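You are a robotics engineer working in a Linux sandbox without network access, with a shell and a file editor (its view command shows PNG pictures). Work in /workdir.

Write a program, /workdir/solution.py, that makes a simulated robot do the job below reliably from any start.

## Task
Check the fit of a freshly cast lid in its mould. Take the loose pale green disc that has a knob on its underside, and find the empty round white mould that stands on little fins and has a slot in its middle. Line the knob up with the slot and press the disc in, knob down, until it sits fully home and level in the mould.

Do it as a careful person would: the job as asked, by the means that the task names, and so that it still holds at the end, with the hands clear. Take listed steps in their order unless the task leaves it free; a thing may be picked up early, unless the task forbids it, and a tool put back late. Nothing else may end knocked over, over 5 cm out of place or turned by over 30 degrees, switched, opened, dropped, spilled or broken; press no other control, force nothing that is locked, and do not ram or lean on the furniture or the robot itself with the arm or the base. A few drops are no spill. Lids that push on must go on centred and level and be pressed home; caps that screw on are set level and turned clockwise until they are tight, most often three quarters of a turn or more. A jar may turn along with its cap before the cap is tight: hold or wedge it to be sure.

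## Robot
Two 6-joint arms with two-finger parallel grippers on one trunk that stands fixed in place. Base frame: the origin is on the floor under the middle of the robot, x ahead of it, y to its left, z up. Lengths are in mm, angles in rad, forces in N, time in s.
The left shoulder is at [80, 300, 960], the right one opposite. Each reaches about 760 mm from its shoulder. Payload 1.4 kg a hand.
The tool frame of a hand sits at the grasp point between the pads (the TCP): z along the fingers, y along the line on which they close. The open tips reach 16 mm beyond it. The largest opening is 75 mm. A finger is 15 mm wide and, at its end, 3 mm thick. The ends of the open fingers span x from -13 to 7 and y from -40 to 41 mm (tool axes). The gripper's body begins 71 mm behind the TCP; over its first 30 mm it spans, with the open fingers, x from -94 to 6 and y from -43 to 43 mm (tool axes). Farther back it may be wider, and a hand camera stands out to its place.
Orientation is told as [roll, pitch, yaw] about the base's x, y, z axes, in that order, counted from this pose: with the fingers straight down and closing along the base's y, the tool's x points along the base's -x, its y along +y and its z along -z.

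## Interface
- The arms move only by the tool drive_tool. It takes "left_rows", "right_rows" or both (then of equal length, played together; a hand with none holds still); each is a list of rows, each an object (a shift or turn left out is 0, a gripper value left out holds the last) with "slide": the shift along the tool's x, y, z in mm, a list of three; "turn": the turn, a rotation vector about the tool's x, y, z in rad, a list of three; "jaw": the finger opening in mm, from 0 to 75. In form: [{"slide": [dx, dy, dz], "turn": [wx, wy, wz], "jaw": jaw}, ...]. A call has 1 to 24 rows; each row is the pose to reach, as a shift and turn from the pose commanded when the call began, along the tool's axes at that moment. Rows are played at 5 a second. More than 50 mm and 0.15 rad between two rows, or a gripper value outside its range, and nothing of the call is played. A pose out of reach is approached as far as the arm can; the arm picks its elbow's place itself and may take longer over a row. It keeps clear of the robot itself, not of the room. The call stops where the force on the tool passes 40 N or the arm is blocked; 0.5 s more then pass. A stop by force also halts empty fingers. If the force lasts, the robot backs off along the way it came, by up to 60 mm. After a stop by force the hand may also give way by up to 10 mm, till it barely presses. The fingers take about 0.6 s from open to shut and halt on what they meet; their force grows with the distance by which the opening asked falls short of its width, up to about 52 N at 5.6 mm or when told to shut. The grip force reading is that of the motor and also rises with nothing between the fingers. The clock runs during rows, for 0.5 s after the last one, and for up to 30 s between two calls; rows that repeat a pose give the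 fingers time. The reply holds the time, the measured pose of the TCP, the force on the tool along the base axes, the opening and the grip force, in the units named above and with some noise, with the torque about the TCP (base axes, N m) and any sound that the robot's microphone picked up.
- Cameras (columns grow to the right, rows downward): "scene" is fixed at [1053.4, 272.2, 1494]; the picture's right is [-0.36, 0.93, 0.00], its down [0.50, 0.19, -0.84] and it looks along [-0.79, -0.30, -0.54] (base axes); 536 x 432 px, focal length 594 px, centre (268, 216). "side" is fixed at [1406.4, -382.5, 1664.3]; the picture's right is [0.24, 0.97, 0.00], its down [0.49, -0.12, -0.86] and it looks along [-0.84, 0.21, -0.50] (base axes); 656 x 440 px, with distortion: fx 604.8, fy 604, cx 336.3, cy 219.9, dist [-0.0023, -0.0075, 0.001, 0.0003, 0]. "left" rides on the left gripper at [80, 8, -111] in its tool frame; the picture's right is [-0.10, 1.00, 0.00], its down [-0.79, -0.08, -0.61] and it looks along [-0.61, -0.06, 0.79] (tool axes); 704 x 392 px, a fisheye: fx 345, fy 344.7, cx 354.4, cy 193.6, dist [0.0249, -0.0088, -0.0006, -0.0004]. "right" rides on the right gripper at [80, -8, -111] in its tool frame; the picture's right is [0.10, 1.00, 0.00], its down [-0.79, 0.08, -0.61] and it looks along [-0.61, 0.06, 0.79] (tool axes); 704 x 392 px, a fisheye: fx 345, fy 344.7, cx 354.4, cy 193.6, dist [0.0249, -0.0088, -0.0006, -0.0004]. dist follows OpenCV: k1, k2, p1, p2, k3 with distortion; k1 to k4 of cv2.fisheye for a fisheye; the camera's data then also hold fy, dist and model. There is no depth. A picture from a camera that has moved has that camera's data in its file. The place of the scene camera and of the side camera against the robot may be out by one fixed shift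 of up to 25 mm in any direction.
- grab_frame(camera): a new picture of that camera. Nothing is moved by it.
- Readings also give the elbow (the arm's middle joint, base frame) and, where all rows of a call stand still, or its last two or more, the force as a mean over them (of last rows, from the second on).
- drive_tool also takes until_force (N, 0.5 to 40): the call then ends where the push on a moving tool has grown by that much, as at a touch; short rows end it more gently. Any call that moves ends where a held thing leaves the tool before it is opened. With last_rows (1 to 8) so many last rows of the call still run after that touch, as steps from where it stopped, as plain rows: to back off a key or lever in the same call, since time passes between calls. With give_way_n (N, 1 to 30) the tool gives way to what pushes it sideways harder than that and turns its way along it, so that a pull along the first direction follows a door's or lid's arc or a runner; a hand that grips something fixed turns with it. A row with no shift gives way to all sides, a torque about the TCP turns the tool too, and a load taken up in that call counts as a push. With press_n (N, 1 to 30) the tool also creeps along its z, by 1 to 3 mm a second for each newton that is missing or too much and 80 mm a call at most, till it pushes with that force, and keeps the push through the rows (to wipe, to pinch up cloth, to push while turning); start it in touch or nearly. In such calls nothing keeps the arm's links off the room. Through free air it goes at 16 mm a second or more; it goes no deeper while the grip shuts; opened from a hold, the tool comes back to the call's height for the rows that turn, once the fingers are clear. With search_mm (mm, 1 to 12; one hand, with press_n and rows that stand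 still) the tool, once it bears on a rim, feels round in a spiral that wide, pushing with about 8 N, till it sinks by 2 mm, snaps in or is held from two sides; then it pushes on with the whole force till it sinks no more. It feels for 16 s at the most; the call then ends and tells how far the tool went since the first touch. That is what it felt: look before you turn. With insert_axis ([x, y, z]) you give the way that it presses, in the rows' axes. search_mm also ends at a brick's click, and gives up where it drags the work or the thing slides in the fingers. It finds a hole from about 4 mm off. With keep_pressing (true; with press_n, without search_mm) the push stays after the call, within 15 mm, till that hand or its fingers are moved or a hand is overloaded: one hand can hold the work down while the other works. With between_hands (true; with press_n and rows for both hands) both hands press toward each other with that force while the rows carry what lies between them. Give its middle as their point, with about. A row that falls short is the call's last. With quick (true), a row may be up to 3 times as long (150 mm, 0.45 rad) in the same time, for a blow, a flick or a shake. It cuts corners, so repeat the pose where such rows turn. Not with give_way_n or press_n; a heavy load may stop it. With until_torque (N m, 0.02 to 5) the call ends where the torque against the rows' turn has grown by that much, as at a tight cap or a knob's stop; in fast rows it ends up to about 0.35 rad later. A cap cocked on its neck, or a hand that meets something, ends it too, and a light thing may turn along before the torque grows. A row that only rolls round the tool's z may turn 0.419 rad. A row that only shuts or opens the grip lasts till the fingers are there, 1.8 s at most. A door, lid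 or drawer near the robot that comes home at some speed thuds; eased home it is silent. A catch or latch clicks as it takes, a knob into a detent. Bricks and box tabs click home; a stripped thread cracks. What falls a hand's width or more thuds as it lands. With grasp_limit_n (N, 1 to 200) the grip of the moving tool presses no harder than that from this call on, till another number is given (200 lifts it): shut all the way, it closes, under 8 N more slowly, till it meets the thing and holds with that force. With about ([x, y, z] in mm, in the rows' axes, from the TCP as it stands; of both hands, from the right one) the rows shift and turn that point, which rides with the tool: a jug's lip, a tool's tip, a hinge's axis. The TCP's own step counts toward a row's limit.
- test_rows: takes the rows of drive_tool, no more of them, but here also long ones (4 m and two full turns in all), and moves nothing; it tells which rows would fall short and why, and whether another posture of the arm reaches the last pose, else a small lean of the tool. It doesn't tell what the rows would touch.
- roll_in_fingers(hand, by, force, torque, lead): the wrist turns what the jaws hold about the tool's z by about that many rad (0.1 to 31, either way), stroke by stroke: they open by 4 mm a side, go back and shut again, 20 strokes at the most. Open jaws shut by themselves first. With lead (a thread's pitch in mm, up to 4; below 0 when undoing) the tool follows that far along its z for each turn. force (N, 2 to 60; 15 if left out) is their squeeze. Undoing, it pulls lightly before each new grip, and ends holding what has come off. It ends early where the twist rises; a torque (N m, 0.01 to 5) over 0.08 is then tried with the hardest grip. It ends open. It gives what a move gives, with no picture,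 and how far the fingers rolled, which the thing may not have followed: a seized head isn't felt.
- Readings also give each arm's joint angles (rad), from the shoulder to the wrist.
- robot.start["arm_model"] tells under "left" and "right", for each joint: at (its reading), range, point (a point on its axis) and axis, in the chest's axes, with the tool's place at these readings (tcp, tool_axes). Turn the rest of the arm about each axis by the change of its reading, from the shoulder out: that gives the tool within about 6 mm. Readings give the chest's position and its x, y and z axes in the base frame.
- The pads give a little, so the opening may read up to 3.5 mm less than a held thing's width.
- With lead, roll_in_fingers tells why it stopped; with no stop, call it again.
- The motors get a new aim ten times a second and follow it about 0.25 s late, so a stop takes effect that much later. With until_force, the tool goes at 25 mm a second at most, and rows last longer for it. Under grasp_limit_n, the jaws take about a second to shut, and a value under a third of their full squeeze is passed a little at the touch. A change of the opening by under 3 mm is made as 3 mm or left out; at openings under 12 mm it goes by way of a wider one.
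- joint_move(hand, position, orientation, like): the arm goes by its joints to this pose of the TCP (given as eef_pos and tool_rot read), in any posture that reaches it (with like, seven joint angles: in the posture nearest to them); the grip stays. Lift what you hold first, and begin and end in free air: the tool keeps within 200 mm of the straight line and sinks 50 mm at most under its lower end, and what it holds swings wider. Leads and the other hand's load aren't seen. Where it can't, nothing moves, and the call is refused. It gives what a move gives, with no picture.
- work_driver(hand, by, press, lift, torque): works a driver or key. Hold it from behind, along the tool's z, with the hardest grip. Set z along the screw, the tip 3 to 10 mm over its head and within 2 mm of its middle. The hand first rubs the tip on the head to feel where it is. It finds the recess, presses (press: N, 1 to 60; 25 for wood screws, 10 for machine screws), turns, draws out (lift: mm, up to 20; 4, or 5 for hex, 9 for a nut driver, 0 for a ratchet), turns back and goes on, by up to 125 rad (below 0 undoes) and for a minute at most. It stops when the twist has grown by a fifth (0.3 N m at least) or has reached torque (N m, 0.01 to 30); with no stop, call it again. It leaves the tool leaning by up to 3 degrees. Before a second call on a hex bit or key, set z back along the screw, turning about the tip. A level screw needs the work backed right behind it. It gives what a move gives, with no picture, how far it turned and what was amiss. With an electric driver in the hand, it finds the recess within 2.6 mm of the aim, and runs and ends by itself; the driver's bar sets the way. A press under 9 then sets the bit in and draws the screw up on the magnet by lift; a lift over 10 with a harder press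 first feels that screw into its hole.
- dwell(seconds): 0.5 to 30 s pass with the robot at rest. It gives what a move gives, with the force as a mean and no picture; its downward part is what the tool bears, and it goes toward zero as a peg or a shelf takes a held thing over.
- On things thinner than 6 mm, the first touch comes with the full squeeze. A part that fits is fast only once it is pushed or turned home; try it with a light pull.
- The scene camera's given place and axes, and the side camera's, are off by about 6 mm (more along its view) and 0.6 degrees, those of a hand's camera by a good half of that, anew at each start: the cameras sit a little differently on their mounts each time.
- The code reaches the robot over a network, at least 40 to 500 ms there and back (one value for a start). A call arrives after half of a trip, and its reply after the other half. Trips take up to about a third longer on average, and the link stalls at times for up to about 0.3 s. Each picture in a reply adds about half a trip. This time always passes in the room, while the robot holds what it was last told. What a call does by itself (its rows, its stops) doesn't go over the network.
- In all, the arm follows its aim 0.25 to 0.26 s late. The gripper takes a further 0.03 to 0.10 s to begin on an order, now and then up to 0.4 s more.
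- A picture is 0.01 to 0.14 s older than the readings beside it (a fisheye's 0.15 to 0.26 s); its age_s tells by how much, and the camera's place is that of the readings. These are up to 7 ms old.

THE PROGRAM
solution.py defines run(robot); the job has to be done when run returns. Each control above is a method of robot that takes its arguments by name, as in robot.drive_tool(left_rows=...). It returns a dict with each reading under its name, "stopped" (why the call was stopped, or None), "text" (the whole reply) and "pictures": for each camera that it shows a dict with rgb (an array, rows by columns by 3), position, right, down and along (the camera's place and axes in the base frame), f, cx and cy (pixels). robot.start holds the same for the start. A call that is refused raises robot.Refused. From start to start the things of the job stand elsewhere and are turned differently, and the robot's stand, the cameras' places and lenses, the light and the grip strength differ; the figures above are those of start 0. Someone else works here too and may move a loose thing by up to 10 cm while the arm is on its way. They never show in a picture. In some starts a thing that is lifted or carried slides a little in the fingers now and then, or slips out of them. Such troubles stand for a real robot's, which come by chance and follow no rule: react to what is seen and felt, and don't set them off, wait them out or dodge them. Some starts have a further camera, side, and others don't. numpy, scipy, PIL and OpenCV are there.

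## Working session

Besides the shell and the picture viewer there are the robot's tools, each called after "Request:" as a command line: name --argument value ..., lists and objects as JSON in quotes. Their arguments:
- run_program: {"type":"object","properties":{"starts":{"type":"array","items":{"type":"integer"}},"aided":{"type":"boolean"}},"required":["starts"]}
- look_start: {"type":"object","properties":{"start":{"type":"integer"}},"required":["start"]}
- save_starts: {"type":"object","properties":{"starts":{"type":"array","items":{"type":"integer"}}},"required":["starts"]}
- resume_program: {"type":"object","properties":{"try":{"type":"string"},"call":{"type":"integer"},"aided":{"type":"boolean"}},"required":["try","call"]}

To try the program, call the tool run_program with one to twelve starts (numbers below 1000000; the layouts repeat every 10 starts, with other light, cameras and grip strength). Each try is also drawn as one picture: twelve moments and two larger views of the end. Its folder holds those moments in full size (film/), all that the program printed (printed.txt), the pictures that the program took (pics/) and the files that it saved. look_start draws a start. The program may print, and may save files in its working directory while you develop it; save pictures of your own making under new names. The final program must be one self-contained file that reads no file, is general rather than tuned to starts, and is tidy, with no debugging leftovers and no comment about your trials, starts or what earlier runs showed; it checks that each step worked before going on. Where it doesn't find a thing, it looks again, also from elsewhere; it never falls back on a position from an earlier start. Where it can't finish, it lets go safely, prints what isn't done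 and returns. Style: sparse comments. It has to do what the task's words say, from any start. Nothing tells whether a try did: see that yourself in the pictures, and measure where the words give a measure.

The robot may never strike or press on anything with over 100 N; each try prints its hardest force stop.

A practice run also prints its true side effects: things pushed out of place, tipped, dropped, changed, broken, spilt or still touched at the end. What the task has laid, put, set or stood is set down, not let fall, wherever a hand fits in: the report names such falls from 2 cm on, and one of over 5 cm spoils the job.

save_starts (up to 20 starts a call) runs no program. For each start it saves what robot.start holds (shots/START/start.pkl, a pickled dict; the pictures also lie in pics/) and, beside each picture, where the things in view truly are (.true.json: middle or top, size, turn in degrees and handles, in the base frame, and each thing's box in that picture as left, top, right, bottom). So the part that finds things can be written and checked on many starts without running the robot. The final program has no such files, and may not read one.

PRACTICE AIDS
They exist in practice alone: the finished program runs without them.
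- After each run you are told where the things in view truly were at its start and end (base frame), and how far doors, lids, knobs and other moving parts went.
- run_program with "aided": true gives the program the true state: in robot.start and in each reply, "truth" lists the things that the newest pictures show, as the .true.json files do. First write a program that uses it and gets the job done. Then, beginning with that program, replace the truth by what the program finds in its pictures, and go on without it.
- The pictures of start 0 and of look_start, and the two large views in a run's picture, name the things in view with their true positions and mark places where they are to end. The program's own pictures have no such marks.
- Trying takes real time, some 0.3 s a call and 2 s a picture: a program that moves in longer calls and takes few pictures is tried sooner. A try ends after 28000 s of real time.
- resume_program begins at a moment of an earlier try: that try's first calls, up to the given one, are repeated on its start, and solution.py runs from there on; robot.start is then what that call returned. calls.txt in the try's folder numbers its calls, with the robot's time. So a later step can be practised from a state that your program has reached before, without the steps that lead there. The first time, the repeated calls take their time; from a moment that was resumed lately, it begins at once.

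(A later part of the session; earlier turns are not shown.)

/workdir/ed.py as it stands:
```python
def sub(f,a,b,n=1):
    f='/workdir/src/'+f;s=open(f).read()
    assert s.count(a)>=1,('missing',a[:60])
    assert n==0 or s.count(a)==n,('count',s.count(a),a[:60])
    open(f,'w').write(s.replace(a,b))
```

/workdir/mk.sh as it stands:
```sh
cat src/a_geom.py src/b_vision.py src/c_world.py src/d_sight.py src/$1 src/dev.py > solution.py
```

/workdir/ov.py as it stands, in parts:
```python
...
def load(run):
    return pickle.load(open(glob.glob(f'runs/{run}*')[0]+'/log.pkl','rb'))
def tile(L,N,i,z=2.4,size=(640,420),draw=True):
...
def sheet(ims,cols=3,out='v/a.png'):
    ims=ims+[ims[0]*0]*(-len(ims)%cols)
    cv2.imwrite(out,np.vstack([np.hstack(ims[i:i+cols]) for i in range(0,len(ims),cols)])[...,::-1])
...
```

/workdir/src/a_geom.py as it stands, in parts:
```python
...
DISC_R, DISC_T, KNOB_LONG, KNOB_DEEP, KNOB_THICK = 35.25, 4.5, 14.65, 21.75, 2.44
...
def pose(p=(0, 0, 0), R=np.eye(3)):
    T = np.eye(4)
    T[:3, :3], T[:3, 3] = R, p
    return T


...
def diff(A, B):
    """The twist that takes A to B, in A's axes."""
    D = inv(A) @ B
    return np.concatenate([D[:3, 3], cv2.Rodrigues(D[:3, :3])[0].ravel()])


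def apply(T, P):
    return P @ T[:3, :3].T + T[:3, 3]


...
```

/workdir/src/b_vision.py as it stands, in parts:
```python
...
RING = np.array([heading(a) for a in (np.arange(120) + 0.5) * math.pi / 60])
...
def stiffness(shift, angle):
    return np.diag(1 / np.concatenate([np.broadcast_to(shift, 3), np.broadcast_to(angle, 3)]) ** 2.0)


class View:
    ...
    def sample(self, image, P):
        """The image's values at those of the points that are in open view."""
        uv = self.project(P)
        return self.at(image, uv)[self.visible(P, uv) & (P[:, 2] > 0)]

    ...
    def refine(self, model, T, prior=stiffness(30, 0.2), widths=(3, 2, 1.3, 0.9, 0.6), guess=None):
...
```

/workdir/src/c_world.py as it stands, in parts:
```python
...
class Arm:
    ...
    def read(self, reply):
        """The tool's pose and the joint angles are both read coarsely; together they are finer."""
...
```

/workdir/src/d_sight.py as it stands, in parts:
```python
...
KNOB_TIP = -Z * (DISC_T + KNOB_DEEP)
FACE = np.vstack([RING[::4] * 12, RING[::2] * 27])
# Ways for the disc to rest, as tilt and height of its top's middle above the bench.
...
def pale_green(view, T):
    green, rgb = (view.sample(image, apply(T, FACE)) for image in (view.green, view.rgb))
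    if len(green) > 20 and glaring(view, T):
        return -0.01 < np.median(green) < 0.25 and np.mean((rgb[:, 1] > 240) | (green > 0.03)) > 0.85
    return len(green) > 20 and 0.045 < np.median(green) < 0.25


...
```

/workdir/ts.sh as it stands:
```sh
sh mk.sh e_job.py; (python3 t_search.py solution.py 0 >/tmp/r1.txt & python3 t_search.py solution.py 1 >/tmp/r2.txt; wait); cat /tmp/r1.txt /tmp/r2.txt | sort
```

```bash
cd /workdir; cp solution.py sol_021.py; python3 ev.py 021; cut -c1-170 runs/021_start74/notes.txt | grep -v moved | head -120
```

```text
021_start100 65 rel 7 slid 8 side 53:rele(922,0) 59:rubb
021_start101 113 rel 12 slid 17 side 15:MOVED66/t34 31:rake 56:stoo(913,0) 101:rele(922,0) 107:rubb
021_start102 108 rel 8 slid 13 side 31:MOVED12/t34 34:SB[the disc has moved] 60:stoo(913,0) 96:rele(922,0) 102:rubb
021_start103 153 rel 11 slid 16 side 20:MOVED61/t34 47:draw 84:stoo(913,0) 134:rele(922,0) 140:rubb 147:MOVED43/t0 149:retu
021_start104 113 rel 6 slid 11 side 16:MOVED70/t34 51:stoo(913,0) 101:rele(922,0) 107:rubb
021_start105 99 rel 8 slid 13 side 44:stoo(913,0) 88:rele(922,0) 94:rubb
021_start106 74 rel 7 slid 8 side 61:rele(922,0) 68:rubb
021_start107 69 rel 8 slid 9 side 57:rele(922,0) 63:rubb
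021_start108 94 rel 7 slid 12 side 14:MOVED98/t34 48:stoo(913,0) 82:rele(922,0) 88:rubb
021_start109 149 rel 7 slid 8 side 37:draw 85:SB[the disc has moved] 129:rele(922,0) 135:rubb 143:MOVED88/t0 145:retu
021_start115 120 rel 16 slid 21 side 46:stoo(913,0) 109:rele(922,0) 115:rubb
021_start74 236 rel 10 slid 23 side 60:stoo(913,0) 98:stoo(913,0) 120:SB[the disc has moved] 162:stoo(913,0) 224:rele(922,0) 230:rubb
9 mould_model score 0.74 seen 1.00 px 71.74 odd 0.78 [-15.88  -8.73   2.65   1.16   0.71   2.48]
12 patch [574.58 766.37 925.9 ] score 0.51 tilt 33.96 z 933.52 True
12 patch [795.96 520.42 925.9 ] score 0.50 tilt 0.61 z 929.69 True
12 patch [586.66 527.97 925.9 ] score 0.32 tilt 1.20 z 901.83 False
12 patch [630.98 464.68 925.9 ] score 0.36 tilt 0.57 z 920.01 False
12 patch [674.95 -25.17 925.9 ] score 0.40 tilt 0.35 z 923.88 False
12 patch [512.6  -74.38 925.9 ] score 0.79 tilt 0.47 z 913.47 True
12 patch [ 764.21 -468.29  925.9 ] score 0.18 tilt 0.90 z 936.52 True
12 patch [ 611.51 -428.83  925.9 ] score 0.30 tilt 0.23 z 931.72 True
12 patch [ 631.96 -496.33  925.9 ] score 0.24 tilt 0.52 z 937.31 True
12 patch [ 701.56 -540.77  925.9 ] score 0.08 tilt 34.66 z 907.86 True
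12 patch [ 607.43 -514.17  925.9 ] score 0.38 tilt 33.46 z 921.35 True
12 patch [ 648.79 -490.63  925.9 ] score 0.21 tilt 1.54 z 915.66 False
12 patch [ 654.17 -395.67  925.9 ] score 0.25 tilt 0.40 z 921.88 True
12 patch [535.4  -70.63 925.9 ] score 0.65 tilt 1.07 z 935.51 True
12 patch [ 750.53 -111.13  925.9 ] score 0.38 tilt 33.66 z 927.35 True
12 patch [716.67   6.96 925.9 ] score 0.06 tilt 1.04 z 934.28 False
14 mould_model score 0.31 seen 1.00 px 49.18 odd 89.12 [ -6.32 102.03  75.01  -0.19  -5.04 -22.38]
14 patch [534.9  -47.48 925.9 ] score 0.38 tilt 2.17 z 930.95 True
16 mould_model score 0.38 seen 1.00 px 49.02 odd 26.14 [ -9.8  -12.83  41.43  -8.09   5.35  -1.8 ]
16 patch [556.49 -31.1  925.9 ] score 0.65 tilt 3.54 z 940.93 True
16 plate_model score 0.36 seen 1.00 px 73.93 odd 64.95 [-31.48  29.9   68.68  17.21  -5.4    7.74]
18 mould_model score 0.37 seen 1.00 px 49.14 odd 88.66 [-199.02   95.19  -18.08   -4.52   -1.39  -30.11]
18 patch [535.88 -47.7  925.9 ] score 0.41 tilt 6.61 z 928.98 True
18 plate_model score 0.47 seen 1.00 px 58.58 odd 43.22 [ 53.34  -5.06  68.04  11.19 -15.36  -3.77]
20 mould_model score 0.58 seen 0.84 px 52.45 odd 5.88 [-5.79 -7.63 36.53 -5.71  1.19 -1.51]
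20 patch [521.73 -79.55 923.86] score 0.66 tilt 1.31 z 923.10 True
20 plate_model score 0.66 seen 1.00 px 39.18 odd 4.09 [-0.02 -0.06 -0.72 -0.27  1.22 -0.33]
20 spin 29.66 2.59 False
23 mould_model score 0.57 seen 1.00 px 13.28 odd 3.88 [-0.17 -2.34 10.21 -0.91  2.17 -0.33]
23 plate_model score 0.58 seen 1.00 px 4.65 odd 52.08 [-4.01 -2.24  4.36 -0.31 -3.51 -0.45]
26 patch [500.81 -88.3  923.57] score 0.47 tilt 4.25 z 923.51 True
26 patch [665.73 -29.36 923.57] score 0.81 tilt 0.82 z 933.61 False
26 plate_model score 0.46 seen 1.00 px 21.97 odd 2.06 [ 4.27  2.31 -7.29 -0.94  0.09 -0.22]
26 spin 0.00 0.00 False
29 mould_model score 0.58 seen 0.93 px 9.48 odd 9.89 [-0.84 -2.3   4.53 -0.15  0.78  3.11]
29 plate_model score 0.59 seen 1.00 px 10.67 odd 1.09 [ 0.72  3.66 -1.13  0.19  0.54 -0.24]
29 spin 30.58 2.16 False
32 mould_model score 0.63 seen 1.00 px 7.66 odd 2.12 [ 2.31 -4.1  -1.98 -0.3  -0.21 -0.64]
32 plate_model score 0.66 seen 1.00 px 4.15 odd 28.57 [-2.27 -2.73  3.53  2.   -0.41 -0.34]
32 spin 31.49 1.89 False
36 mould_model score 0.67 seen 0.98 px 12.77 odd 1.91 [ 1.27 -2.28  0.96  0.12  0.55 -0.59]
36 plate_model score 0.61 seen 1.00 px 3.08 odd 28.14 [-1.12 -0.46  3.19 -1.57 -2.74 -0.06]
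36 spin 31.20 1.47 False
41 mould_model score 0.70 seen 0.88 px 7.89 odd 1.28 [-3.25 -3.86 -0.15 -0.43  0.47 -0.14]
41 spots 531,-73 531,-320 531,-280 531,-240 531,-200 531,-160 531,-120 531,-80 531,-40 531,0 531,40 531,200 531,240 531,280 531,320
41 option left 33.50 here 15.00 direct -1 stand 24.50 [280.  42.]
41 option right 36.50 here 15.00 direct -1 stand 24.50 [ 0. 42.]
44 plate_model score 0.70 seen 1.00 px 13.03 odd 1.26 [-0.6  -0.79  1.78  0.16  0.45 -0.17]
44 spin 21.16 1.69 False
44 approach 20 [  2.36   1.68 -50.53  -0.07   0.32  -0.55] TRUTH [544.0, -61.0, 913.0] 28.0 0 | [593.0, 141.0, 930.0] 0.0
46 plate_model score 0.51 seen 1.00 px 6.88 odd 1.86 [-1.05  0.15  0.17 -0.16  0.71 -0.03]
46 spin 26.81 5.01 False
46 approach 0 [ -2.59  -0.93 -19.75   0.21  -0.6   -0.15] TRUTH [544.0, -61.0, 913.0] 28.0 0 | [593.0, 141.0, 930.0] 0.0
48 plate_model score 0.57 seen 1.00 px 6.23 odd 1.03 [-0.38  0.44  0.57  0.33 -0.4   0.05]
48 spin 25.48 8.18 True
48 approach 0 [ 0.17 -1.49 -0.34  0.07 -0.27 -0.02] TRUTH [544.0, -61.0, 913.0] 28.0 0 | [593.0, 141.0, 930.0] 0.0
51 held 1 0.63 1.00 [-0.61 -1.49 -0.04 -0.18 -0.08  0.11]
51 mould_model score 0.57 seen 0.54 px 3.09 odd 7.20 [ 0.51  0.03 -0.92 -0.99 -0.05  2.69]
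51 stand 27.81 [531.89 -73.15 925.72] -30.00
54 held 1 0.52 1.00 [-0.02  0.04 -0.32  0.28  1.01  2.04]
54 held 2.20 0.52 1.00 [ 0.04  0.06 -0.35  0.33  1.01  2.38]
54 mould_model score 0.62 seen 0.29 px 12.24 odd 1.17 [-0.42  0.16 -0.39  0.21  0.76 -0.69]
56 held 1 0.60 1.00 [-0.15 -0.05  0.32  0.04 -0.69 -0.42]
56 mould_model score 0.74 seen 0.24 px 12.80 odd 3.62 [-2.65 -0.92 -1.75  0.54  0.97 -2.38]
58 held 1 0.61 1.00 [-0.08 -0.03  0.13 -0.22 -0.16 -0.55]
58 mould_model score 0.41 seen 0.57 px 13.10 odd 86.63 [-24.23  29.65  32.17  -0.44   3.19  -3.32]
60 stood TRUTH [547.0, -60.0, 913.0] 152.0 0 | [593.0, 141.0, 930.0] 0.0
63 mould_model score 0.77 seen 0.61 px 8.50 odd 0.10 [ 0.    0.67  0.14 -0.08  0.11 -0.47]
63 patch [503.09 -86.4  925.61] score 0.53 tilt 4.49 z 927.09 True
63 patch [658.59 -29.18 925.61] score 0.30 tilt 34.25 z 935.92 True
63 plate_model score 0.49 seen 1.00 px 22.16 odd 2.26 [ 3.13  1.3  -3.22  0.93 -0.37 -0.11]
63 spin 0.00 0.00 False
65 mould_model score 0.58 seen 0.94 px 6.92 odd 2.06 [-0.09 -3.97  2.16 -0.73  0.46  0.  ]
65 plate_model score 0.64 seen 1.00 px 3.97 odd 1.39 [ 1.12  2.47 -1.   -0.16  0.29 -0.01]
65 spin 158.92 8.14 False
68 mould_model score 0.53 seen 1.00 px 10.20 odd 0.31 [-1.41  1.14 -1.01  0.05  0.16 -0.06]
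68 plate_model score 0.54 seen 1.00 px 3.61 odd 65.98 [-3.99 -0.97  5.13 -0.54 -3.81 -0.03]
71 patch [502.35 -86.05 923.81] score 0.44 tilt 2.94 z 923.45 True
71 patch [665.12 -26.24 923.81] score 0.81 tilt 0.86 z 933.83 False
71 plate_model score 0.45 seen 1.00 px 20.88 odd 1.81 [ 3.85  2.16 -6.82 -0.65  0.5   0.01]
71 spin 0.00 0.00 False
74 mould_model score 0.58 seen 0.91 px 8.56 odd 7.10 [-2.02 -1.72  4.45 -0.76  0.55  2.  ]
74 plate_model score 0.64 seen 1.00 px 9.54 odd 0.80 [ 2.76  0.41 -0.92 -0.05  0.69 -0.09]
74 spin 127.09 5.56 False
77 mould_model score 0.55 seen 1.00 px 6.60 odd 3.97 [ 1.52 -6.22  2.41 -0.96  0.16 -0.47]
77 plate_model score 0.60 seen 1.00 px 3.72 odd 22.49 [-2.88 -1.75  2.19  2.11 -0.72 -0.12]
77 spin 155.83 2.97 False
81 mould_model score 0.68 seen 1.00 px 11.65 odd 1.31 [-0.31  1.88 -0.09  0.32  0.17 -0.73]
81 plate_model score 0.61 seen 1.00 px 2.82 odd 10.61 [ 0.14  0.6   2.15 -0.47 -1.71  0.05]
81 spin 148.41 6.28 False
81 option left 33.50 here 15.00 direct -1 stand 24.50 [165.  42.]
81 option right 36.50 here 15.00 direct -1 stand 24.50 [180.  42.]
83 plate_model score 0.61 seen 1.00 px 9.31 odd 1.73 [-0.39 -1.49 -0.15 -0.02  0.89 -0.01]
83 spin 148.63 7.34 False
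83 approach 20 [  0.86   1.42 -54.33  -0.02  -0.4    0.32] TRUTH [547.0, -60.0, 913.0] 152.0 0 | [593.0, 141.0, 930.0] 0.0
85 plate_model score 0.70 seen 1.00 px 6.97 odd 5.49 [-2.56  1.51  0.98  0.36  0.72  0.31]
85 spin 152.78 8.97 True
85 approach 0 [ -4.02  -0.34 -19.56   0.11  -0.35   0.48] TRUTH [547.0, -60.0, 913.0] 152.0 0 | [593.0, 141.0, 930.0] 0.0
87 plate_model score 0.55 seen 1.00 px 6.73 odd 1.55 [ 0.56 -1.92 -0.3   0.15 -0.03 -0.21]
87 spin 153.81 15.36 True
87 approach 0 [ 0.49  1.07 -2.29 -0.49  0.03 -0.14] TRUTH [547.0, -60.0, 913.0] 152.0 0 | [593.0, 141.0, 930.0] 0.0
90 held 1 0.59 1.00 [ 0.46 -1.35 -0.06 -0.42 -0.31  0.24]
90 held 2.20 0.60 1.00 [ 0.46 -1.35 -0.06 -0.43 -0.32  0.33]
90 mould_model score 0.64 seen 0.16 px 4.28 odd 5.13 [-2.97 -1.31  0.54 -0.25  1.6  -1.77]
90 stand 27.79 [531.89 -73.15 922.97] 155.00
92 held 1 0.63 1.00 [-0.05  0.02 -0.3   0.02 -0.57 -1.58]
92 mould_model score 0.64 seen 0.16 px 5.69 odd 2.60 [-3.63 -1.39 -0.49  0.26  1.34 -1.77]
94 held 1 0.58 1.00 [ 0.12 -0.02  0.36  0.03  0.64  1.13]
94 held 2.20 0.59 1.00 [ 0.13 -0.02  0.36  0.05  0.64  1.31]
94 mould_model score 0.70 seen 0.19 px 7.68 odd 5.51 [-3.78 -1.34  0.41 -0.14  1.48 -2.44]
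96 held 1 0.59 1.00 [ 0.05 -0.01 -0.02 -0.11 -0.12  0.07]
96 held 2.20 0.59 1.00 [ 0.05 -0.01 -0.02 -0.11 -0.12  0.09]
96 mould_model score 0.71 seen 0.17 px 8.57 odd 4.20 [-3.57 -1.08 -0.52 -0.09  1.39 -2.02]
98 stood TRUTH [543.0, -63.0, 913.0] 153.0 0 | [593.0, 141.0, 930.0] 0.0
101 mould_model score 0.75 seen 0.51 px 7.81 odd 0.09 [-0.45  0.1   1.32 -0.11  0.24 -0.41]
101 patch [503.44 -85.64 922.97] score 0.62 tilt 1.25 z 921.22 True
101 patch [662.66 -27.1  922.97] score 0.81 tilt 0.64 z 928.91 False
101 plate_model score 0.62 seen 1.00 px 21.56 odd 1.06 [-0.84 -0.53 -0.98  0.87  0.12 -0.13]
101 spin 0.00 0.00 False
```

```bash
cd /workdir; awk '$1>=22 && $1<=40' runs/021_start102/notes.txt | cut -c1-190; echo; awk '$1>=74 && $1<=90' runs/021_start109/notes.txt | cut -c1-190; echo;  awk '$1>=112 && $1<=121' runs/021_start74/notes.txt | cut -c1-190; cat ov.py
```

```text
25 moved right 22 [-1. -0. -4.  1. -2. -3.] jaw 75.10
26 mould_model score 0.77 seen 1.00 px 8.91 odd 0.30 [-0.24 -0.63 -0.75  0.24  0.34 -0.02]
26 spots 598,-122 590,-320 545,-320 500,-320 590,-280 545,-280 500,-280 590,-240 545,-240 500,-240 590,-200 545,-200 500,-200 590,-160 545,-160 590,-120 590,-80 590,-40 545,-40 590,160 545,1
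26 option left 34.57 here 2.52 direct 5.56 stand 22.74 [180.  58.]
26 option right 54.74 here 15.00 direct 12.74 stand 24.50 [200.  54.]
28 moved right 26 [ 0.  1. -1.  2.  2.  1.] jaw 75.10
29 plate_model score 0.80 seen 1.00 px 13.22 odd 0.59 [ 1.11  0.34  3.09 -0.12 -0.27 -0.03]
29 spin 127.48 31.89 True
29 approach 20 [  1.97  -1.07 -53.22   0.15   0.15   0.04] TRUTH [587.0, -129.0, 913.0] 127.0 0 | [583.0, 43.0, 930.0] 26.0
30 moved right 6 [-4.  6.  2. -1.  1.  5.] jaw 75.10
31 plate_model score 0.73 seen 1.00 px 6.89 odd 0.60 [ 0.13  0.7   0.75 -0.1   0.26  0.12]
31 spin 127.85 47.66 True
31 approach 0 [ -1.97   1.18 -23.03  -0.29  -0.3    0.55] TRUTH [587.0, -129.0, 913.0] 127.0 0 | [583.0, 43.0, 930.0] 26.0
32 moved right 4 [ 0.  1.  4.  1. -1. -1.] jaw 75.10
33 plate_model score 0.28 seen 1.00 px 6.68 odd 28.16 [ 0.13  0.36 -1.52  2.4   2.11  0.23]
34 moved right 8 [ 1. -5. -0. -3. -1.  2.] jaw 75.10
34 SETBACK the disc has moved TRUTH [577.0, -136.0, 912.0] 127.0 34 | [583.0, 43.0, 930.0] 26.0
36 moved right 25 [-2.  5. -5. -2. -5. -1.] jaw 75.10
37 mould_model score 0.78 seen 1.00 px 11.97 odd 0.39 [-1.25  0.06 -1.82  0.32  0.46  0.13]
37 patch [ 578.55 -133.74  925.16] score 0.76 tilt 34.30 z 924.35 True
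37 patch [687.54 -13.61 925.16] score 0.80 tilt 0.16 z 931.28 False
37 plate_model score 0.76 seen 1.00 px 22.70 odd 3.21 [ 0.91  0.72  1.88  0.27 -0.14  0.21]
37 spin 174.83 0.00 False
38 moved right 19 [ 2. -2.  2. -1. -1. -2.] jaw 75.10
39 mould_model score 0.58 seen 0.82 px 7.72 odd 2.06 [ 1.86  2.12  0.05  0.53 -0.61  0.15]
39 plate_model score 0.65 seen 1.00 px 3.75 odd 7.20 [-0.63 -2.89  1.61  1.09  0.96 -0.52]
39 spin 174.77 0.00 False

74 plate_model score 0.77 seen 1.00 px 13.64 odd 0.70 [ 0.85 -0.34  1.15 -0.41  0.24  0.09]
74 spin 162.35 5.86 False
75 moved left 15 [-1. -6.  9.  0. -1.  4.] jaw 75.00
76 mould_model score 0.64 seen 0.29 px 8.72 odd 0.39 [ 1.79  1.08 -0.18 -0.23 -0.3  -0.94]
76 plate_model score 0.74 seen 1.00 px 11.34 odd 0.89 [-0.35  1.68  0.93  0.16  0.17  0.12]
76 spin 162.18 5.26 False
77 moved left 15 [-1.  0. -2. -1.  4. -1.] jaw 75.00
78 mould_model score 0.60 seen 1.00 px 6.49 odd 2.03 [ 2.37  0.58 -0.55  0.56 -0.06  0.3 ]
78 plate_model score 0.73 seen 1.00 px 3.21 odd 1.43 [ 0.98 -0.86  0.75 -0.06  0.06  0.1 ]
78 spin 162.56 7.22 True
78 option left 55.21 here 15.00 direct 13.21 stand 24.50 [165.  54.]
79 moved left 11 [ 1. -1. -1. -3. -4. -2.] jaw 75.00
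80 plate_model score 0.76 seen 1.00 px 11.08 odd 1.59 [ 1.51 -1.47  0.42 -0.01  0.11  0.01]
80 spin 165.37 8.85 True
80 approach 20 [  2.1    1.12 -55.81  -0.27   0.29  -0.03] TRUTH [553.0, -107.0, 913.0] 167.0 0 | [637.0, 98.0, 930.0] 172.0
81 moved left 6 [ 0. -3.  3.  4. -1. -0.] jaw 75.00
82 plate_model score 0.66 seen 1.00 px 9.67 odd 2.15 [ 1.63 -0.11  1.28  0.32  0.22  0.06]
82 spin 165.20 20.12 True
82 approach 0 [  0.78  -1.   -19.09   0.05  -0.13  -0.05] TRUTH [553.0, -107.0, 913.0] 167.0 0 | [637.0, 98.0, 930.0] 172.0
83 moved left 4 [ 0.  8. -4.  3.  2. -1.] jaw 75.00
84 plate_model score 0.38 seen 1.00 px 8.95 odd 4.64 [-0.02  0.82 -3.51  0.03 -0.66  0.03]
85 moved left 8 [ 2. -6.  7.  1. -7. -1.] jaw 75.00
85 SETBACK the disc has moved TRUTH [553.0, -107.0, 913.0] 167.0 0 | [637.0, 98.0, 930.0] 172.0
87 moved left 29 [ -0.   3.  10. -10.  -2.  -1.] jaw 75.00
88 moved right 15 [-1. -2. -6.  2.  3.  5.] jaw 75.00
89 mould_model score 0.68 seen 0.49 px 9.25 odd 0.13 [-1.75 -1.45  0.34  0.05 -0.07  0.04]
89 patch [ 543.79 -126.63  922.92] score 0.70 tilt 0.05 z 924.24 True
89 plate_model score 0.70 seen 1.00 px 21.80 odd 0.47 [ 0.14  0.05  1.2  -0.03 -0.   -0.02]
89 spin 0.00 0.00 False
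90 moved right 17 [-1. -5.  4. -2.  1. -3.] jaw 75.00

114 moved right 57 [-0. -2.  2. -3. -2. -4.] jaw 75.00
115 mould_model score 0.67 seen 1.00 px 11.26 odd 0.85 [ 0.05  2.09 -0.4   0.26  0.06 -0.5 ]
115 plate_model score 0.65 seen 1.00 px 2.57 odd 11.14 [ 0.37  0.68  1.85 -0.49 -1.7   0.04]
115 spin 158.28 17.32 False
115 option left 33.50 here 15.00 direct -1 stand 24.50 [155.  42.]
115 option right 36.50 here 15.00 direct -1 stand 24.50 [170.  42.]
116 moved right 12 [ -1.   1. -13.  12.   2.  -3.] jaw 75.00
117 plate_model score 0.58 seen 1.00 px 8.95 odd 1.56 [ 2.29 -2.65 -2.25 -0.05  0.4  -0.33]
117 spin 157.82 19.21 False
117 approach 20 [  2.19   0.87 -55.54  -0.18  -0.25  -0.37] TRUTH [543.0, -63.0, 913.0] 153.0 0 | [593.0, 141.0, 930.0] 0.0
118 moved right 6 [ 1.  4. -2. -1. -0.  1.] jaw 75.00
119 plate_model score 0.44 seen 1.00 px 7.38 odd 42.12 [ 3.02 -2.89 -2.94  1.    3.53 -0.12]
120 moved right 8 [-1. -1.  4. -2. -2.  1.] jaw 75.00
120 SETBACK the disc has moved TRUTH [543.0, -63.0, 913.0] 153.0 0 | [593.0, 141.0, 930.0] 0.0
import sys,pickle,glob,re
exec(''.join(open('src/'+f).read() for f in ('a_geom.py','b_vision.py','c_world.py','d_sight.py')))
def load(run):
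    return pickle.load(open(glob.glob(f'runs/{run}*')[0]+'/log.pkl','rb'))
def tile(L,N,i,z=2.4,size=(640,420),draw=True):
    pic=list(L[i-1][2]['pictures'].values())[0];v=View(pic)
    F=[n for n in N if n[0]==i and 'T' in n[2]]
    c=v.project(apply(F[-1][2]['T'],np.array([0,0,-5.]))) if F else np.array([352,150.])
    sg=-1 if v.fisheye else 1
    M=np.array([[sg*z,0,size[0]/2-sg*z*c[0]],[0,sg*z,size[1]/2-sg*z*c[1]]])
    im=cv2.warpAffine(np.asarray(pic['rgb']),M,size,flags=cv2.INTER_CUBIC)
    for n,col in zip(F if draw else [],[(255,0,0),(0,0,255),(255,160,0),(0,200,200)]):
        uv=v.outline(globals()[n[2]['model']],n[2]['T'])[1]
        for p in uv@M[:,:2].T+M[:,2]: cv2.circle(im,(int(p[0]*16),int(p[1]*16)),14,col,-1,cv2.LINE_AA,4)
    cv2.putText(im,str(i),(4,18),0,.6,(255,0,255),2);return im
def sheet(ims,cols=3,out='v/a.png'):
    ims=ims+[ims[0]*0]*(-len(ims)%cols)
    cv2.imwrite(out,np.vstack([np.hstack(ims[i:i+cols]) for i in range(0,len(ims),cols)])[...,::-1])
if __name__=='__main__':
    L,N=load(sys.argv[1]);z=float(sys.argv[2])
    sheet([tile(L,N,int(a.strip('r')),z,draw='r' not in a) for a in sys.argv[3:]],3 if len(sys.argv)>7 else 2)
```

```bash
cd /workdir; python3 - <<'E'
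import sys; sys.argv=['x']
exec(open('ov.py').read().split("if __name__")[0])
ims=[]
L,N=load('021_start102'); ims+=[tile(L,N,i,2.2) for i in (31,33)]
L,N=load('021_start109'); ims+=[tile(L,N,i,2.2) for i in (82,84)]
L,N=load('021_start74'); ims+=[tile(L,N,i,2.2) for i in (117,119)]
sheet(ims,2)
L,N=load('021_start102')
for i in range(28,36):
    n,k,r=L[i]; print(i,n,[ (t['centre'],t['tilt']) for t in r.get('truth') or [] if 'disc' in t['name']], r.get('time'), r.get('right_eef_pos'))
E
```

```text
28 grab_frame [([587.0, -129.0, 913.0], 0), ([752.0, -109.0, 912.0], 0)] None None
29 drive_tool [([587.0, -129.0, 913.0], 0), ([752.0, -109.0, 912.0], 0)] 75.0 [573.5, -120.3, 937.5]
30 grab_frame [([587.0, -129.0, 913.0], 0), ([752.0, -109.0, 912.0], 0)] None None
31 drive_tool [([577.0, -136.0, 912.0], 34), ([752.0, -109.0, 912.0], 0)] 78.6 [588.1, -130.3, 924.1]
32 grab_frame [([577.0, -136.0, 912.0], 34), ([752.0, -109.0, 912.0], 0)] None None
33 drive_tool [([577.0, -136.0, 912.0], 34), ([752.0, -109.0, 912.0], 0)] 82.5 [557.7, -111.1, 948.5]
34 drive_tool [([577.0, -136.0, 912.0], 34), ([752.0, -109.0, 912.0], 0)] 88.2 [488.9, -157.7, 1031.2]
35 drive_tool [([577.0, -136.0, 912.0], 34), ([752.0, -109.0, 912.0], 0)] 89.8 [489.2, -156.0, 1033.8]
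```

View /workdir/v/a.png

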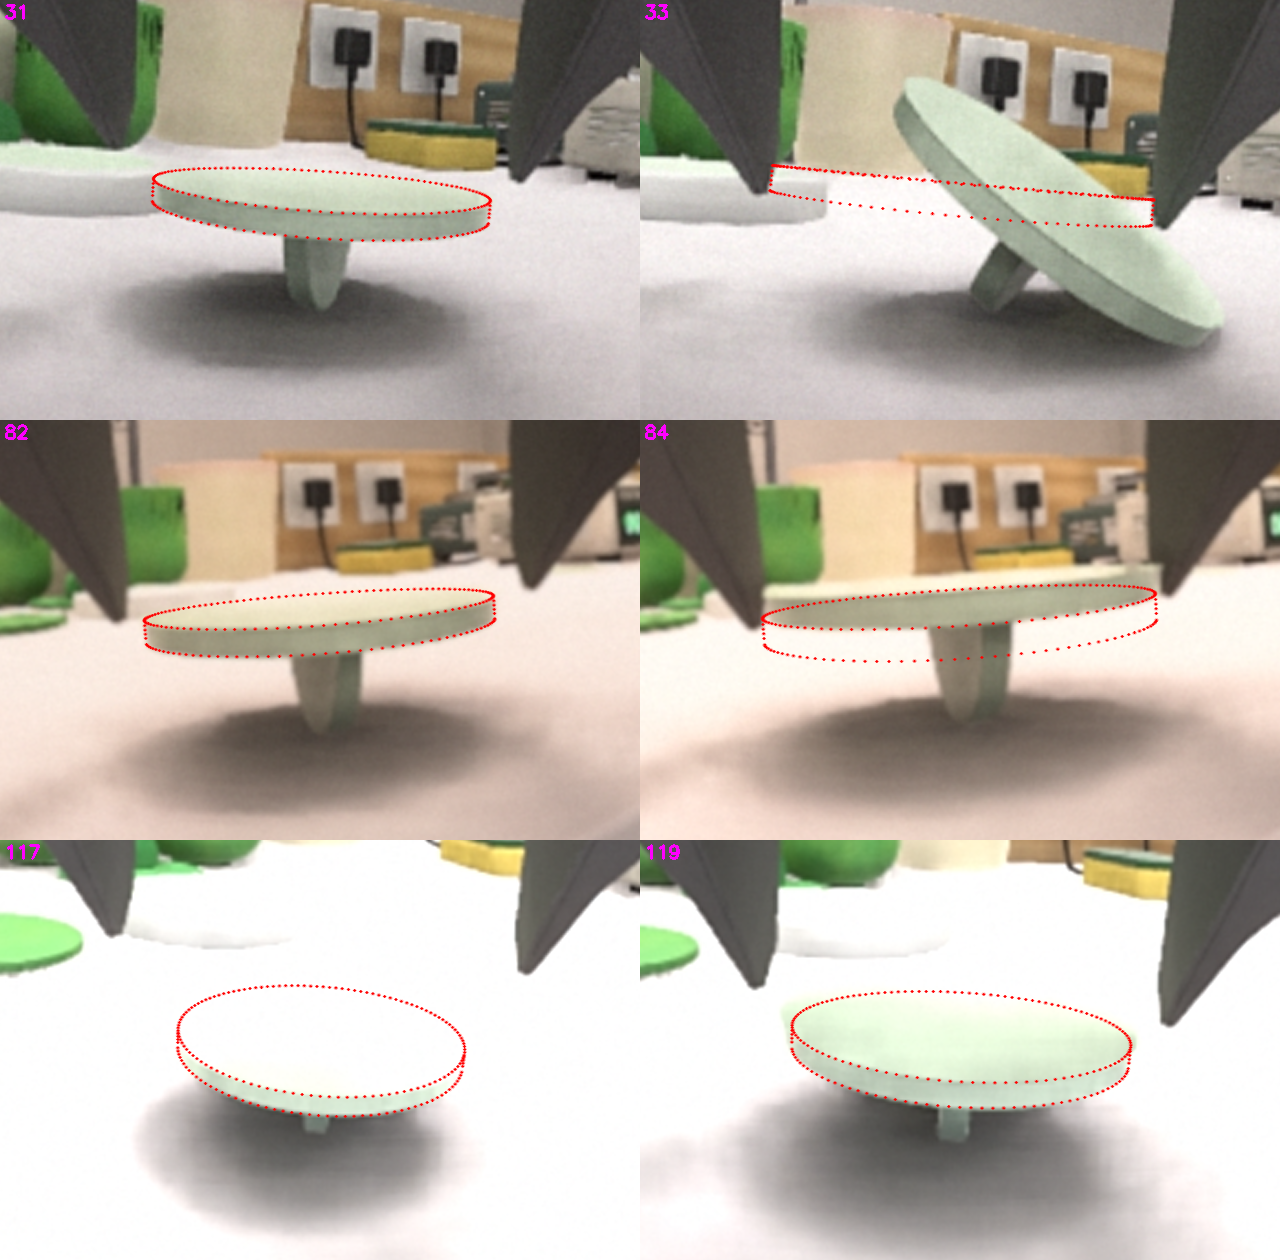

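```bash
cd /workdir; cat > t_edge.py <<'E'
import sys; sys.argv=['x']
exec(open('ov.py').read().split("if __name__")[0])
L,N=load('021_start109')
v=View(list(L[83][2]['pictures'].values())[0])
T=[n for n in N if n[0]==84 and 'T' in n[2]][0][2]['T']
for dz in (0,3.5,4.5):
    f=v.refine(plate_model,T@pose(Z*dz),stiffness(2,0.03))
    print(dz,f.score,f.mass,diff(T,f.T),pale_green(v,f.T),[np.median(v.sample(v.green,apply(f.T,FACE-Z*k))) for k in (0,2.25)])
# colour of all accepted plate fits with either sampling plane
R=[]
for d in sorted(glob.glob('runs/02[01]*')):
    L,N=pickle.load(open(d+'/log.pkl','rb'))
    for i,s,k in N:
        if s.startswith('plate_model') and float(s.split()[2])>0.5:
            v=View(list(L[i-1][2]['pictures'].values())[0]);T=k['T']
            e=inv(T)[:3,3]
            R.append([math.degrees(math.asin(e[2]/norm(e)))]+[np.median(v.sample(v.green,apply(T,FACE-Z*z))) for z in (0,2.25)]+[pale_green(v,T),pale_green(v,T@pose(-Z*2.25))])
R=np.array(R)
for a,b in((-20,3),(3,8),(8,20),(20,90)):
    r=R[(R[:,0]>=a)&(R[:,0]<b)];print(a,b,len(r),np.round(np.percentile(r[:,1],[0,5,50,100]),3),np.round(np.percentile(r[:,2],[0,5,50,100]),3),r[:,3:].mean(0))
E
python3 t_edge.py
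```

```text
0 0.3825948371288386 62.07373588277602 [ 5.91738656e-02 -8.13423174e-03  1.73154602e-03  9.21844861e-05
 -5.50549789e-04 -6.43126964e-08] True [np.float32(0.076817274), np.float32(0.07403946)]
3.5 0.7348800242401285 117.71159664374352 [-1.67636693e+00  3.45948646e-01  4.38102787e+00  3.71903008e-03
  1.33862443e-02  8.24826106e-06] False [np.float32(0.042248487), np.float32(0.06958389)]
4.5 0.7351027008231207 117.74980642156888 [-1.67988731e+00  3.49520745e-01  4.38227707e+00  3.71297425e-03
  1.33731084e-02  8.19403885e-06] False [np.float32(0.042248487), np.float32(0.06958389)]
-20 3 15 [0.035 0.055 0.089 0.113] [0.075 0.087 0.102 0.115] [1. 1.]
3 8 17 [0.055 0.059 0.089 0.1  ] [0.067 0.071 0.096 0.103] [1. 1.]
8 20 170 [-0.     0.     0.111  0.12 ] [0.    0.    0.112 0.122] [1. 1.]
20 90 118 [-0.     0.     0.112  0.122] [-0.     0.     0.112  0.121] [1. 1.]
```

```bash
cd /workdir; python3 - <<'E'
from ed import sub
sub('d_sight.py','FACE = np.vstack([RING[::4] * 12, RING[::2] * 27])','CORE = np.vstack([RING[::4] * 12, RING[::2] * 27]) - Z * DISC_T / 2')
s=open('src/d_sight.py').read().replace('FACE','CORE');open('src/d_sight.py','w').write(s)
E
sh ts.sh; python3 t_seat2.py 2>&1 | tail -8; cat mkx.sh src/x5.py
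cat > src/x6.py <<'E'
_run2 = run
def run(robot):
    robot.start['pictures'].pop('side', None)
    _run2(robot)
E
```

```text
013_start13:15 scene [ 561. -104.  913.] 0 None
014_start10:12 side [ 475. -160.  913.] 0 None
014_start20:14 side [ 475. -160.  913.] 0 (0.19, array([ 655., -591.,  920.]), 35)
018_start68:11 scene [ 481. -140.  913.] 0 (0.3, array([ 772., -166.,  917.]), 34)
019_start79:15 scene [ 553. -107.  913.] 0 (0.3, array([ 566., -163.,  925.]), 35)
020_start87:14 side [ 604. -153.  913.] 0 (0.35, array([676., 473., 920.]), 33)
106 109 [0.36 0.51 0.68] wrong 26 [0.28 0.34 0.39] 0.8123593897431192
106 109 [0.36 0.55 0.7 ] wrong 29 [0.25 0.33 0.39] 0.8469734585412844
014_start20 73 924.0 4 1 (array([0. , 0.3, 3.3]), 3.6)
015_start24 91 924.0 4 2 (array([-0.1, -0.2,  2.6]), 4.0)
018_start69 109 922.0 0 1 (array([-0.1, -0.3,  1.2]), 3.6)
018_start69 111 922.0 0 1 (array([-0.2,  0.8,  0.9]), 2.2)
as expected 134
python - "$1" <<'P'
import sys
s=''.join(open('src/'+f).read() for f in ('a_geom.py','b_vision.py','c_world.py','d_sight.py','e_job.py',sys.argv[1],'dev.py'))
open('solution.py','w').write(s)
P
_insert = Job.insert
def insert(self, arm):
    if getattr(self, 'dropped', False): return _insert(self, arm)
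    self.dropped = True
    rng = np.random.default_rng(int(np.asarray(self.robot.start['pictures']['scene']['rgb']).sum()))
    flip = max((0, math.pi), key=lambda a: self.insert_margin(arm, inv(self.held), a))
    T = raised(self.mould() @ turn(Z * flip), 35) @ inv(self.held)
    r = rng.choice([8, 12, 20, 28, 36])
    a = low_side(T) + math.pi + rng.uniform(-1.2, 1.2)
    self.travel(arm, pose(heading(a) * r) @ T)
    self.watch(arm)
    arm.fingers(OPEN); arm.fingers(OPEN); arm.fingers(SQUEEZE); arm.view()
    note('X dropped', r, truths())
    raise Setback('staged drop')
Job.insert = insert
```

```bash
cd /workdir; sh mkx.sh x6.py; tail -40 solution.py | head -12
```

```text
            note('SETBACK', str(setback), truths())
        if done or setbacks > 4:
            break
    job.finish()
    print("The disc sits home and level in the mould." if done else "Not done: the disc isn't seated in the mould.")


_run2 = run
def run(robot):
    robot.start['pictures'].pop('side', None)
    _run2(robot)
```

Request:
run_program --starts '[13,68,79,116,118]' --aided true

```text
start 13: the program ran to its end; ended at 428 s after 178 calls; force stops 0; side effects: none; picture: runs/022_start13/film.png
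truly, at the start (base frame, mm): knobbed disc casting middle [561.0, -104.0, 913.0], turned -34.0 degrees; mould knob small top [677.0, 41.0, 930.0], turned -175.0 degrees; finishing drawer middle [703.0, -390.0, 775.0], slid to 0.0 (shut 0.0, open 360.0); mould drawer middle [703.0, 190.0, 775.0], slid to 0.0 (shut 0.0, open 360.0); small finned lid mould middle [677.0, 41.0, 917.0], turned -175.0 degrees; ink pad middle [799.0, 305.0, 907.0], turned -90.0 degrees; thank-you card middle [805.0, 175.0, 900.0], turned -96.0 degrees
truly, at the end (base frame, mm): knobbed disc casting middle [669.0, 44.0, 922.0], turned 3.0 degrees; mould knob small top [669.0, 44.0, 930.0], turned -176.0 degrees
truly, parts that move: finishing drawer slides from 0 (shut) to 360 (open) mm: 0 at the start, 0 to 0 on the way, 0 at the end; mould drawer slides from 0 (shut) to 360 (open) mm: 0 at the start, 0 to 0 on the way, 0 at the end; ink pad lid turns from 0 (shut) to 180 (open) degrees: 180 at the start, 180 to 180 on the way, 180 at the end; kitchen scale tare button slides from 0 (shut) to 2 (open) mm: -0 at the start, -0 to -0 on the way, -0 at the end; vibrator switch turns from 0 (shut) to 50 (open) degrees: -0 at the start, -0 to -0 on the way, -0 at the end; small stand spiral plate turns from -25 (shut) to 40 (open) degrees: 0 at the start, 0 to 0 on the way, 0 at the end; small candle wick turns from -85 (shut) to 68 (open) degrees: 0 at the start, 0 to 0 on the way, 0 at the end
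The disc sits home and level in the mould.

start 68: the program ran to its end; ended at 221 s after 88 calls; force stops 0; side effects: none; picture: runs/022_start68/film.png
truly, at the start (base frame, mm): knobbed disc casting middle [481.0, -140.0, 913.0], turned 106.0 degrees; mould knob small top [444.0, 51.0, 930.0], turned 73.0 degrees; small finned lid mould middle [444.0, 51.0, 917.0], turned 73.0 degrees; mould drawer middle [553.0, 240.0, 775.0], slid to 0.0 (shut 0.0, open 360.0); ink pad middle [649.0, 355.0, 907.0], turned -90.0 degrees; thank-you card middle [655.0, 225.0, 900.0], turned -96.0 degrees; ink pad lid middle [722.0, 355.0, 903.0], turned to 180.0 degrees (shut 0.0, open 180.0); finishing drawer middle [553.0, -340.0, 775.0], slid to 0.0 (shut 0.0, open 360.0); gift box lid middle [675.0, 510.0, 910.0], turned -87.0 degrees; vibrator switch middle [625.0, -620.0, 929.0], turned to -0.0 degrees (shut 0.0, open 50.0)
truly, at the end (base frame, mm): knobbed disc casting middle [444.0, 51.0, 922.0], turned -104.0 degrees; mould knob small top [444.0, 51.0, 930.0], turned 74.0 degrees; small finned lid mould middle [444.0, 51.0, 917.0], turned 74.0 degrees; mould drawer middle [553.0, 240.0, 775.0], slid to 0.0 (shut 0.0, open 360.0); finishing drawer middle [553.0, -340.0, 775.0], slid to 0.0 (shut 0.0, open 360.0); ink pad middle [649.0, 355.0, 907.0], turned -90.0 degrees; thank-you card middle [655.0, 225.0, 900.0], turned -96.0 degrees
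truly, parts that move: mould drawer slides from 0 (shut) to 360 (open) mm: 0 at the start, 0 to 0 on the way, 0 at the end; ink pad lid turns from 0 (shut) to 180 (open) degrees: 180 at the start, 180 to 180 on the way, 180 at the end; finishing drawer slides from 0 (shut) to 360 (open) mm: 0 at the start, 0 to 0 on the way, 0 at the end; vibrator switch turns from 0 (shut) to 50 (open) degrees: -0 at the start, -0 to -0 on the way, -0 at the end; kitchen scale tare button slides from 0 (shut) to 2 (open) mm: -0 at the start, -0 to -0 on the way, -0 at the end; vibration dial turns from 0 (shut) to 120 (open) degrees: 0 at the start, 0 to 0 on the way, 0 at the end; vibrating plate slides from -2 (shut) to 5 (open) mm: 0 at the start, 0 to 0 on the way, 0 at the end; large candle wick turns from -85 (shut) to 68 (open) degrees: 0 at the start, 0 to 0 on the way, 0 at the end
The disc sits home and level in the mould.

start 79: the program ran to its end; ended at 639 s after 247 calls; force stops 0; side effects: none; picture: runs/022_start79/film.png
truly, at the start (base frame, mm): knobbed disc casting middle [553.0, -107.0, 913.0], turned 77.0 degrees; mould knob small top [728.0, 65.0, 930.0], turned 82.0 degrees; finishing drawer middle [703.0, -390.0, 775.0], slid to 0.0 (shut 0.0, open 360.0); mould drawer middle [703.0, 190.0, 775.0], slid to 0.0 (shut 0.0, open 360.0); ink pad middle [799.0, 305.0, 907.0], turned -90.0 degrees; small finned lid mould middle [728.0, 65.0, 917.0], turned 82.0 degrees; thank-you card middle [805.0, 175.0, 900.0], turned -96.0 degrees
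truly, at the end (base frame, mm): knobbed disc casting middle [725.0, 71.0, 922.0], turned 84.0 degrees; mould knob small top [726.0, 71.0, 930.0], turned 84.0 degrees
truly, parts that move: finishing drawer slides from 0 (shut) to 360 (open) mm: 0 at the start, 0 to 0 on the way, 0 at the end; mould drawer slides from 0 (shut) to 360 (open) mm: 0 at the start, 0 to 0 on the way, 0 at the end; ink pad lid turns from 0 (shut) to 180 (open) degrees: 180 at the start, 180 to 180 on the way, 180 at the end; small stand spiral plate turns from -25 (shut) to 40 (open) degrees: 0 at the start, 0 to 0 on the way, 0 at the end; small candle wick turns from -85 (shut) to 68 (open) degrees: 0 at the start, 0 to 0 on the way, 0 at the end; large candle wick turns from -85 (shut) to 68 (open) degrees: 0 at the start, 0 to 0 on the way, 0 at the end
Setback: the left arm was stopped: stopped in row 8 (left hand): the held thing left the tool; the commanded pose is now the measured one
Setback: the left arm was stopped: stopped in row 7 (left hand): the held thing left the tool; the commanded pose is now the measured one
The disc sits home and level in the mould.

start 116: the program ran to its end; ended at 233 s after 92 calls; force stops 0; side effects: none; picture: runs/022_start116/film.png
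truly, at the start (base frame, mm): knobbed disc casting middle [498.0, -103.0, 913.0], turned -79.0 degrees; mould knob small top [598.0, 243.0, 930.0], turned -132.0 degrees; small finned lid mould middle [598.0, 243.0, 917.0], turned -132.0 degrees; mould drawer middle [603.0, 390.0, 775.0], slid to 0.0 (shut 0.0, open 360.0); finishing drawer middle [603.0, -190.0, 775.0], slid to 0.0 (shut 0.0, open 360.0); thank-you card middle [705.0, 375.0, 900.0], turned -96.0 degrees; vibrator switch middle [675.0, -470.0, 929.0], turned to -0.0 degrees (shut 0.0, open 50.0); vibration dial middle [677.0, -522.0, 934.0], turned to 0.0 degrees (shut 0.0, open 120.0); ink pad middle [699.0, 505.0, 907.0], turned -90.0 degrees
truly, at the end (base frame, mm): knobbed disc casting middle [598.0, 243.0, 922.0], turned -132.0 degrees; mould knob small top [598.0, 243.0, 930.0], turned -132.0 degrees; small finned lid mould middle [598.0, 243.0, 917.0], turned -132.0 degrees; finishing drawer middle [603.0, -190.0, 775.0], slid to 0.0 (shut 0.0, open 360.0); mould drawer middle [603.0, 390.0, 775.0], slid to 0.0 (shut 0.0, open 360.0)
truly, parts that move: mould drawer slides from 0 (shut) to 360 (open) mm: 0 at the start, 0 to 0 on the way, 0 at the end; finishing drawer slides from 0 (shut) to 360 (open) mm: 0 at the start, 0 to 0 on the way, 0 at the end; vibrator switch turns from 0 (shut) to 50 (open) degrees: -0 at the start, -0 to -0 on the way, -0 at the end; vibration dial turns from 0 (shut) to 120 (open) degrees: 0 at the start, 0 to 0 on the way, 0 at the end; ink pad lid turns from 0 (shut) to 180 (open) degrees: 180 at the start, 180 to 180 on the way, 180 at the end; first pin of the small stand slides from -10 (shut) to 15 (open) mm: 0 at the start, 0 to 0 on the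 way, 0 at the end; vibrating plate slides from -2 (shut) to 5 (open) mm: 0 at the start, 0 to 0.1 on the way, 0 at the end; sanding disc turns from 0 (shut) to 360 (open) degrees: 0 at the start, 0 to 0 on the way, 0 at the end
The disc sits home and level in the mould.

start 118: the program ran to its end; ended at 203 s after 81 calls; force stops 0; side effects: none; picture: runs/022_start118/film.png
truly, at the start (base frame, mm): knobbed disc casting middle [481.0, -140.0, 913.0], turned 106.0 degrees; mould knob small top [444.0, 51.0, 930.0], turned 73.0 degrees; small finned lid mould middle [444.0, 51.0, 917.0], turned 73.0 degrees; mould drawer middle [553.0, 240.0, 775.0], slid to 0.0 (shut 0.0, open 360.0); ink pad middle [649.0, 355.0, 907.0], turned -90.0 degrees; thank-you card middle [655.0, 225.0, 900.0], turned -96.0 degrees; ink pad lid middle [722.0, 355.0, 903.0], turned to 180.0 degrees (shut 0.0, open 180.0); finishing drawer middle [553.0, -340.0, 775.0], slid to 0.0 (shut 0.0, open 360.0); gift box lid middle [675.0, 510.0, 910.0], turned -87.0 degrees; vibrator switch middle [625.0, -620.0, 929.0], turned to -0.0 degrees (shut 0.0, open 50.0)
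truly, at the end (base frame, mm): knobbed disc casting middle [445.0, 51.0, 922.0], turned 71.0 degrees; mould knob small top [444.0, 51.0, 930.0], turned 73.0 degrees; small finned lid mould middle [444.0, 51.0, 917.0], turned 73.0 degrees; mould drawer middle [553.0, 240.0, 775.0], slid to 0.0 (shut 0.0, open 360.0); finishing drawer middle [553.0, -340.0, 775.0], slid to 0.0 (shut 0.0, open 360.0); ink pad middle [649.0, 355.0, 907.0], turned -90.0 degrees; thank-you card middle [655.0, 225.0, 900.0], turned -96.0 degrees
truly, parts that move: mould drawer slides from 0 (shut) to 360 (open) mm: 0 at the start, 0 to 0 on the way, 0 at the end; ink pad lid turns from 0 (shut) to 180 (open) degrees: 180 at the start, 180 to 180 on the way, 180 at the end; finishing drawer slides from 0 (shut) to 360 (open) mm: 0 at the start, 0 to 0 on the way, 0 at the end; vibrator switch turns from 0 (shut) to 50 (open) degrees: -0 at the start, -0 to -0 on the way, -0 at the end; kitchen scale tare button slides from 0 (shut) to 2 (open) mm: -0 at the start, -0 to -0 on the way, -0 at the end; fourth pin of the small stand slides from -10 (shut) to 15 (open) mm: 0 at the start, 0 to 0 on the way, 0 at the end; vibration dial turns from 0 (shut) to 120 (open) degrees: 0 at the start, 0 to 0 on the way, 0 at the end; vibrating plate slides from -2 (shut) to 5 (open) mm: 0 at the start, 0 to 0 on the way, 0 at the end
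The disc sits home and level in the mould.
```

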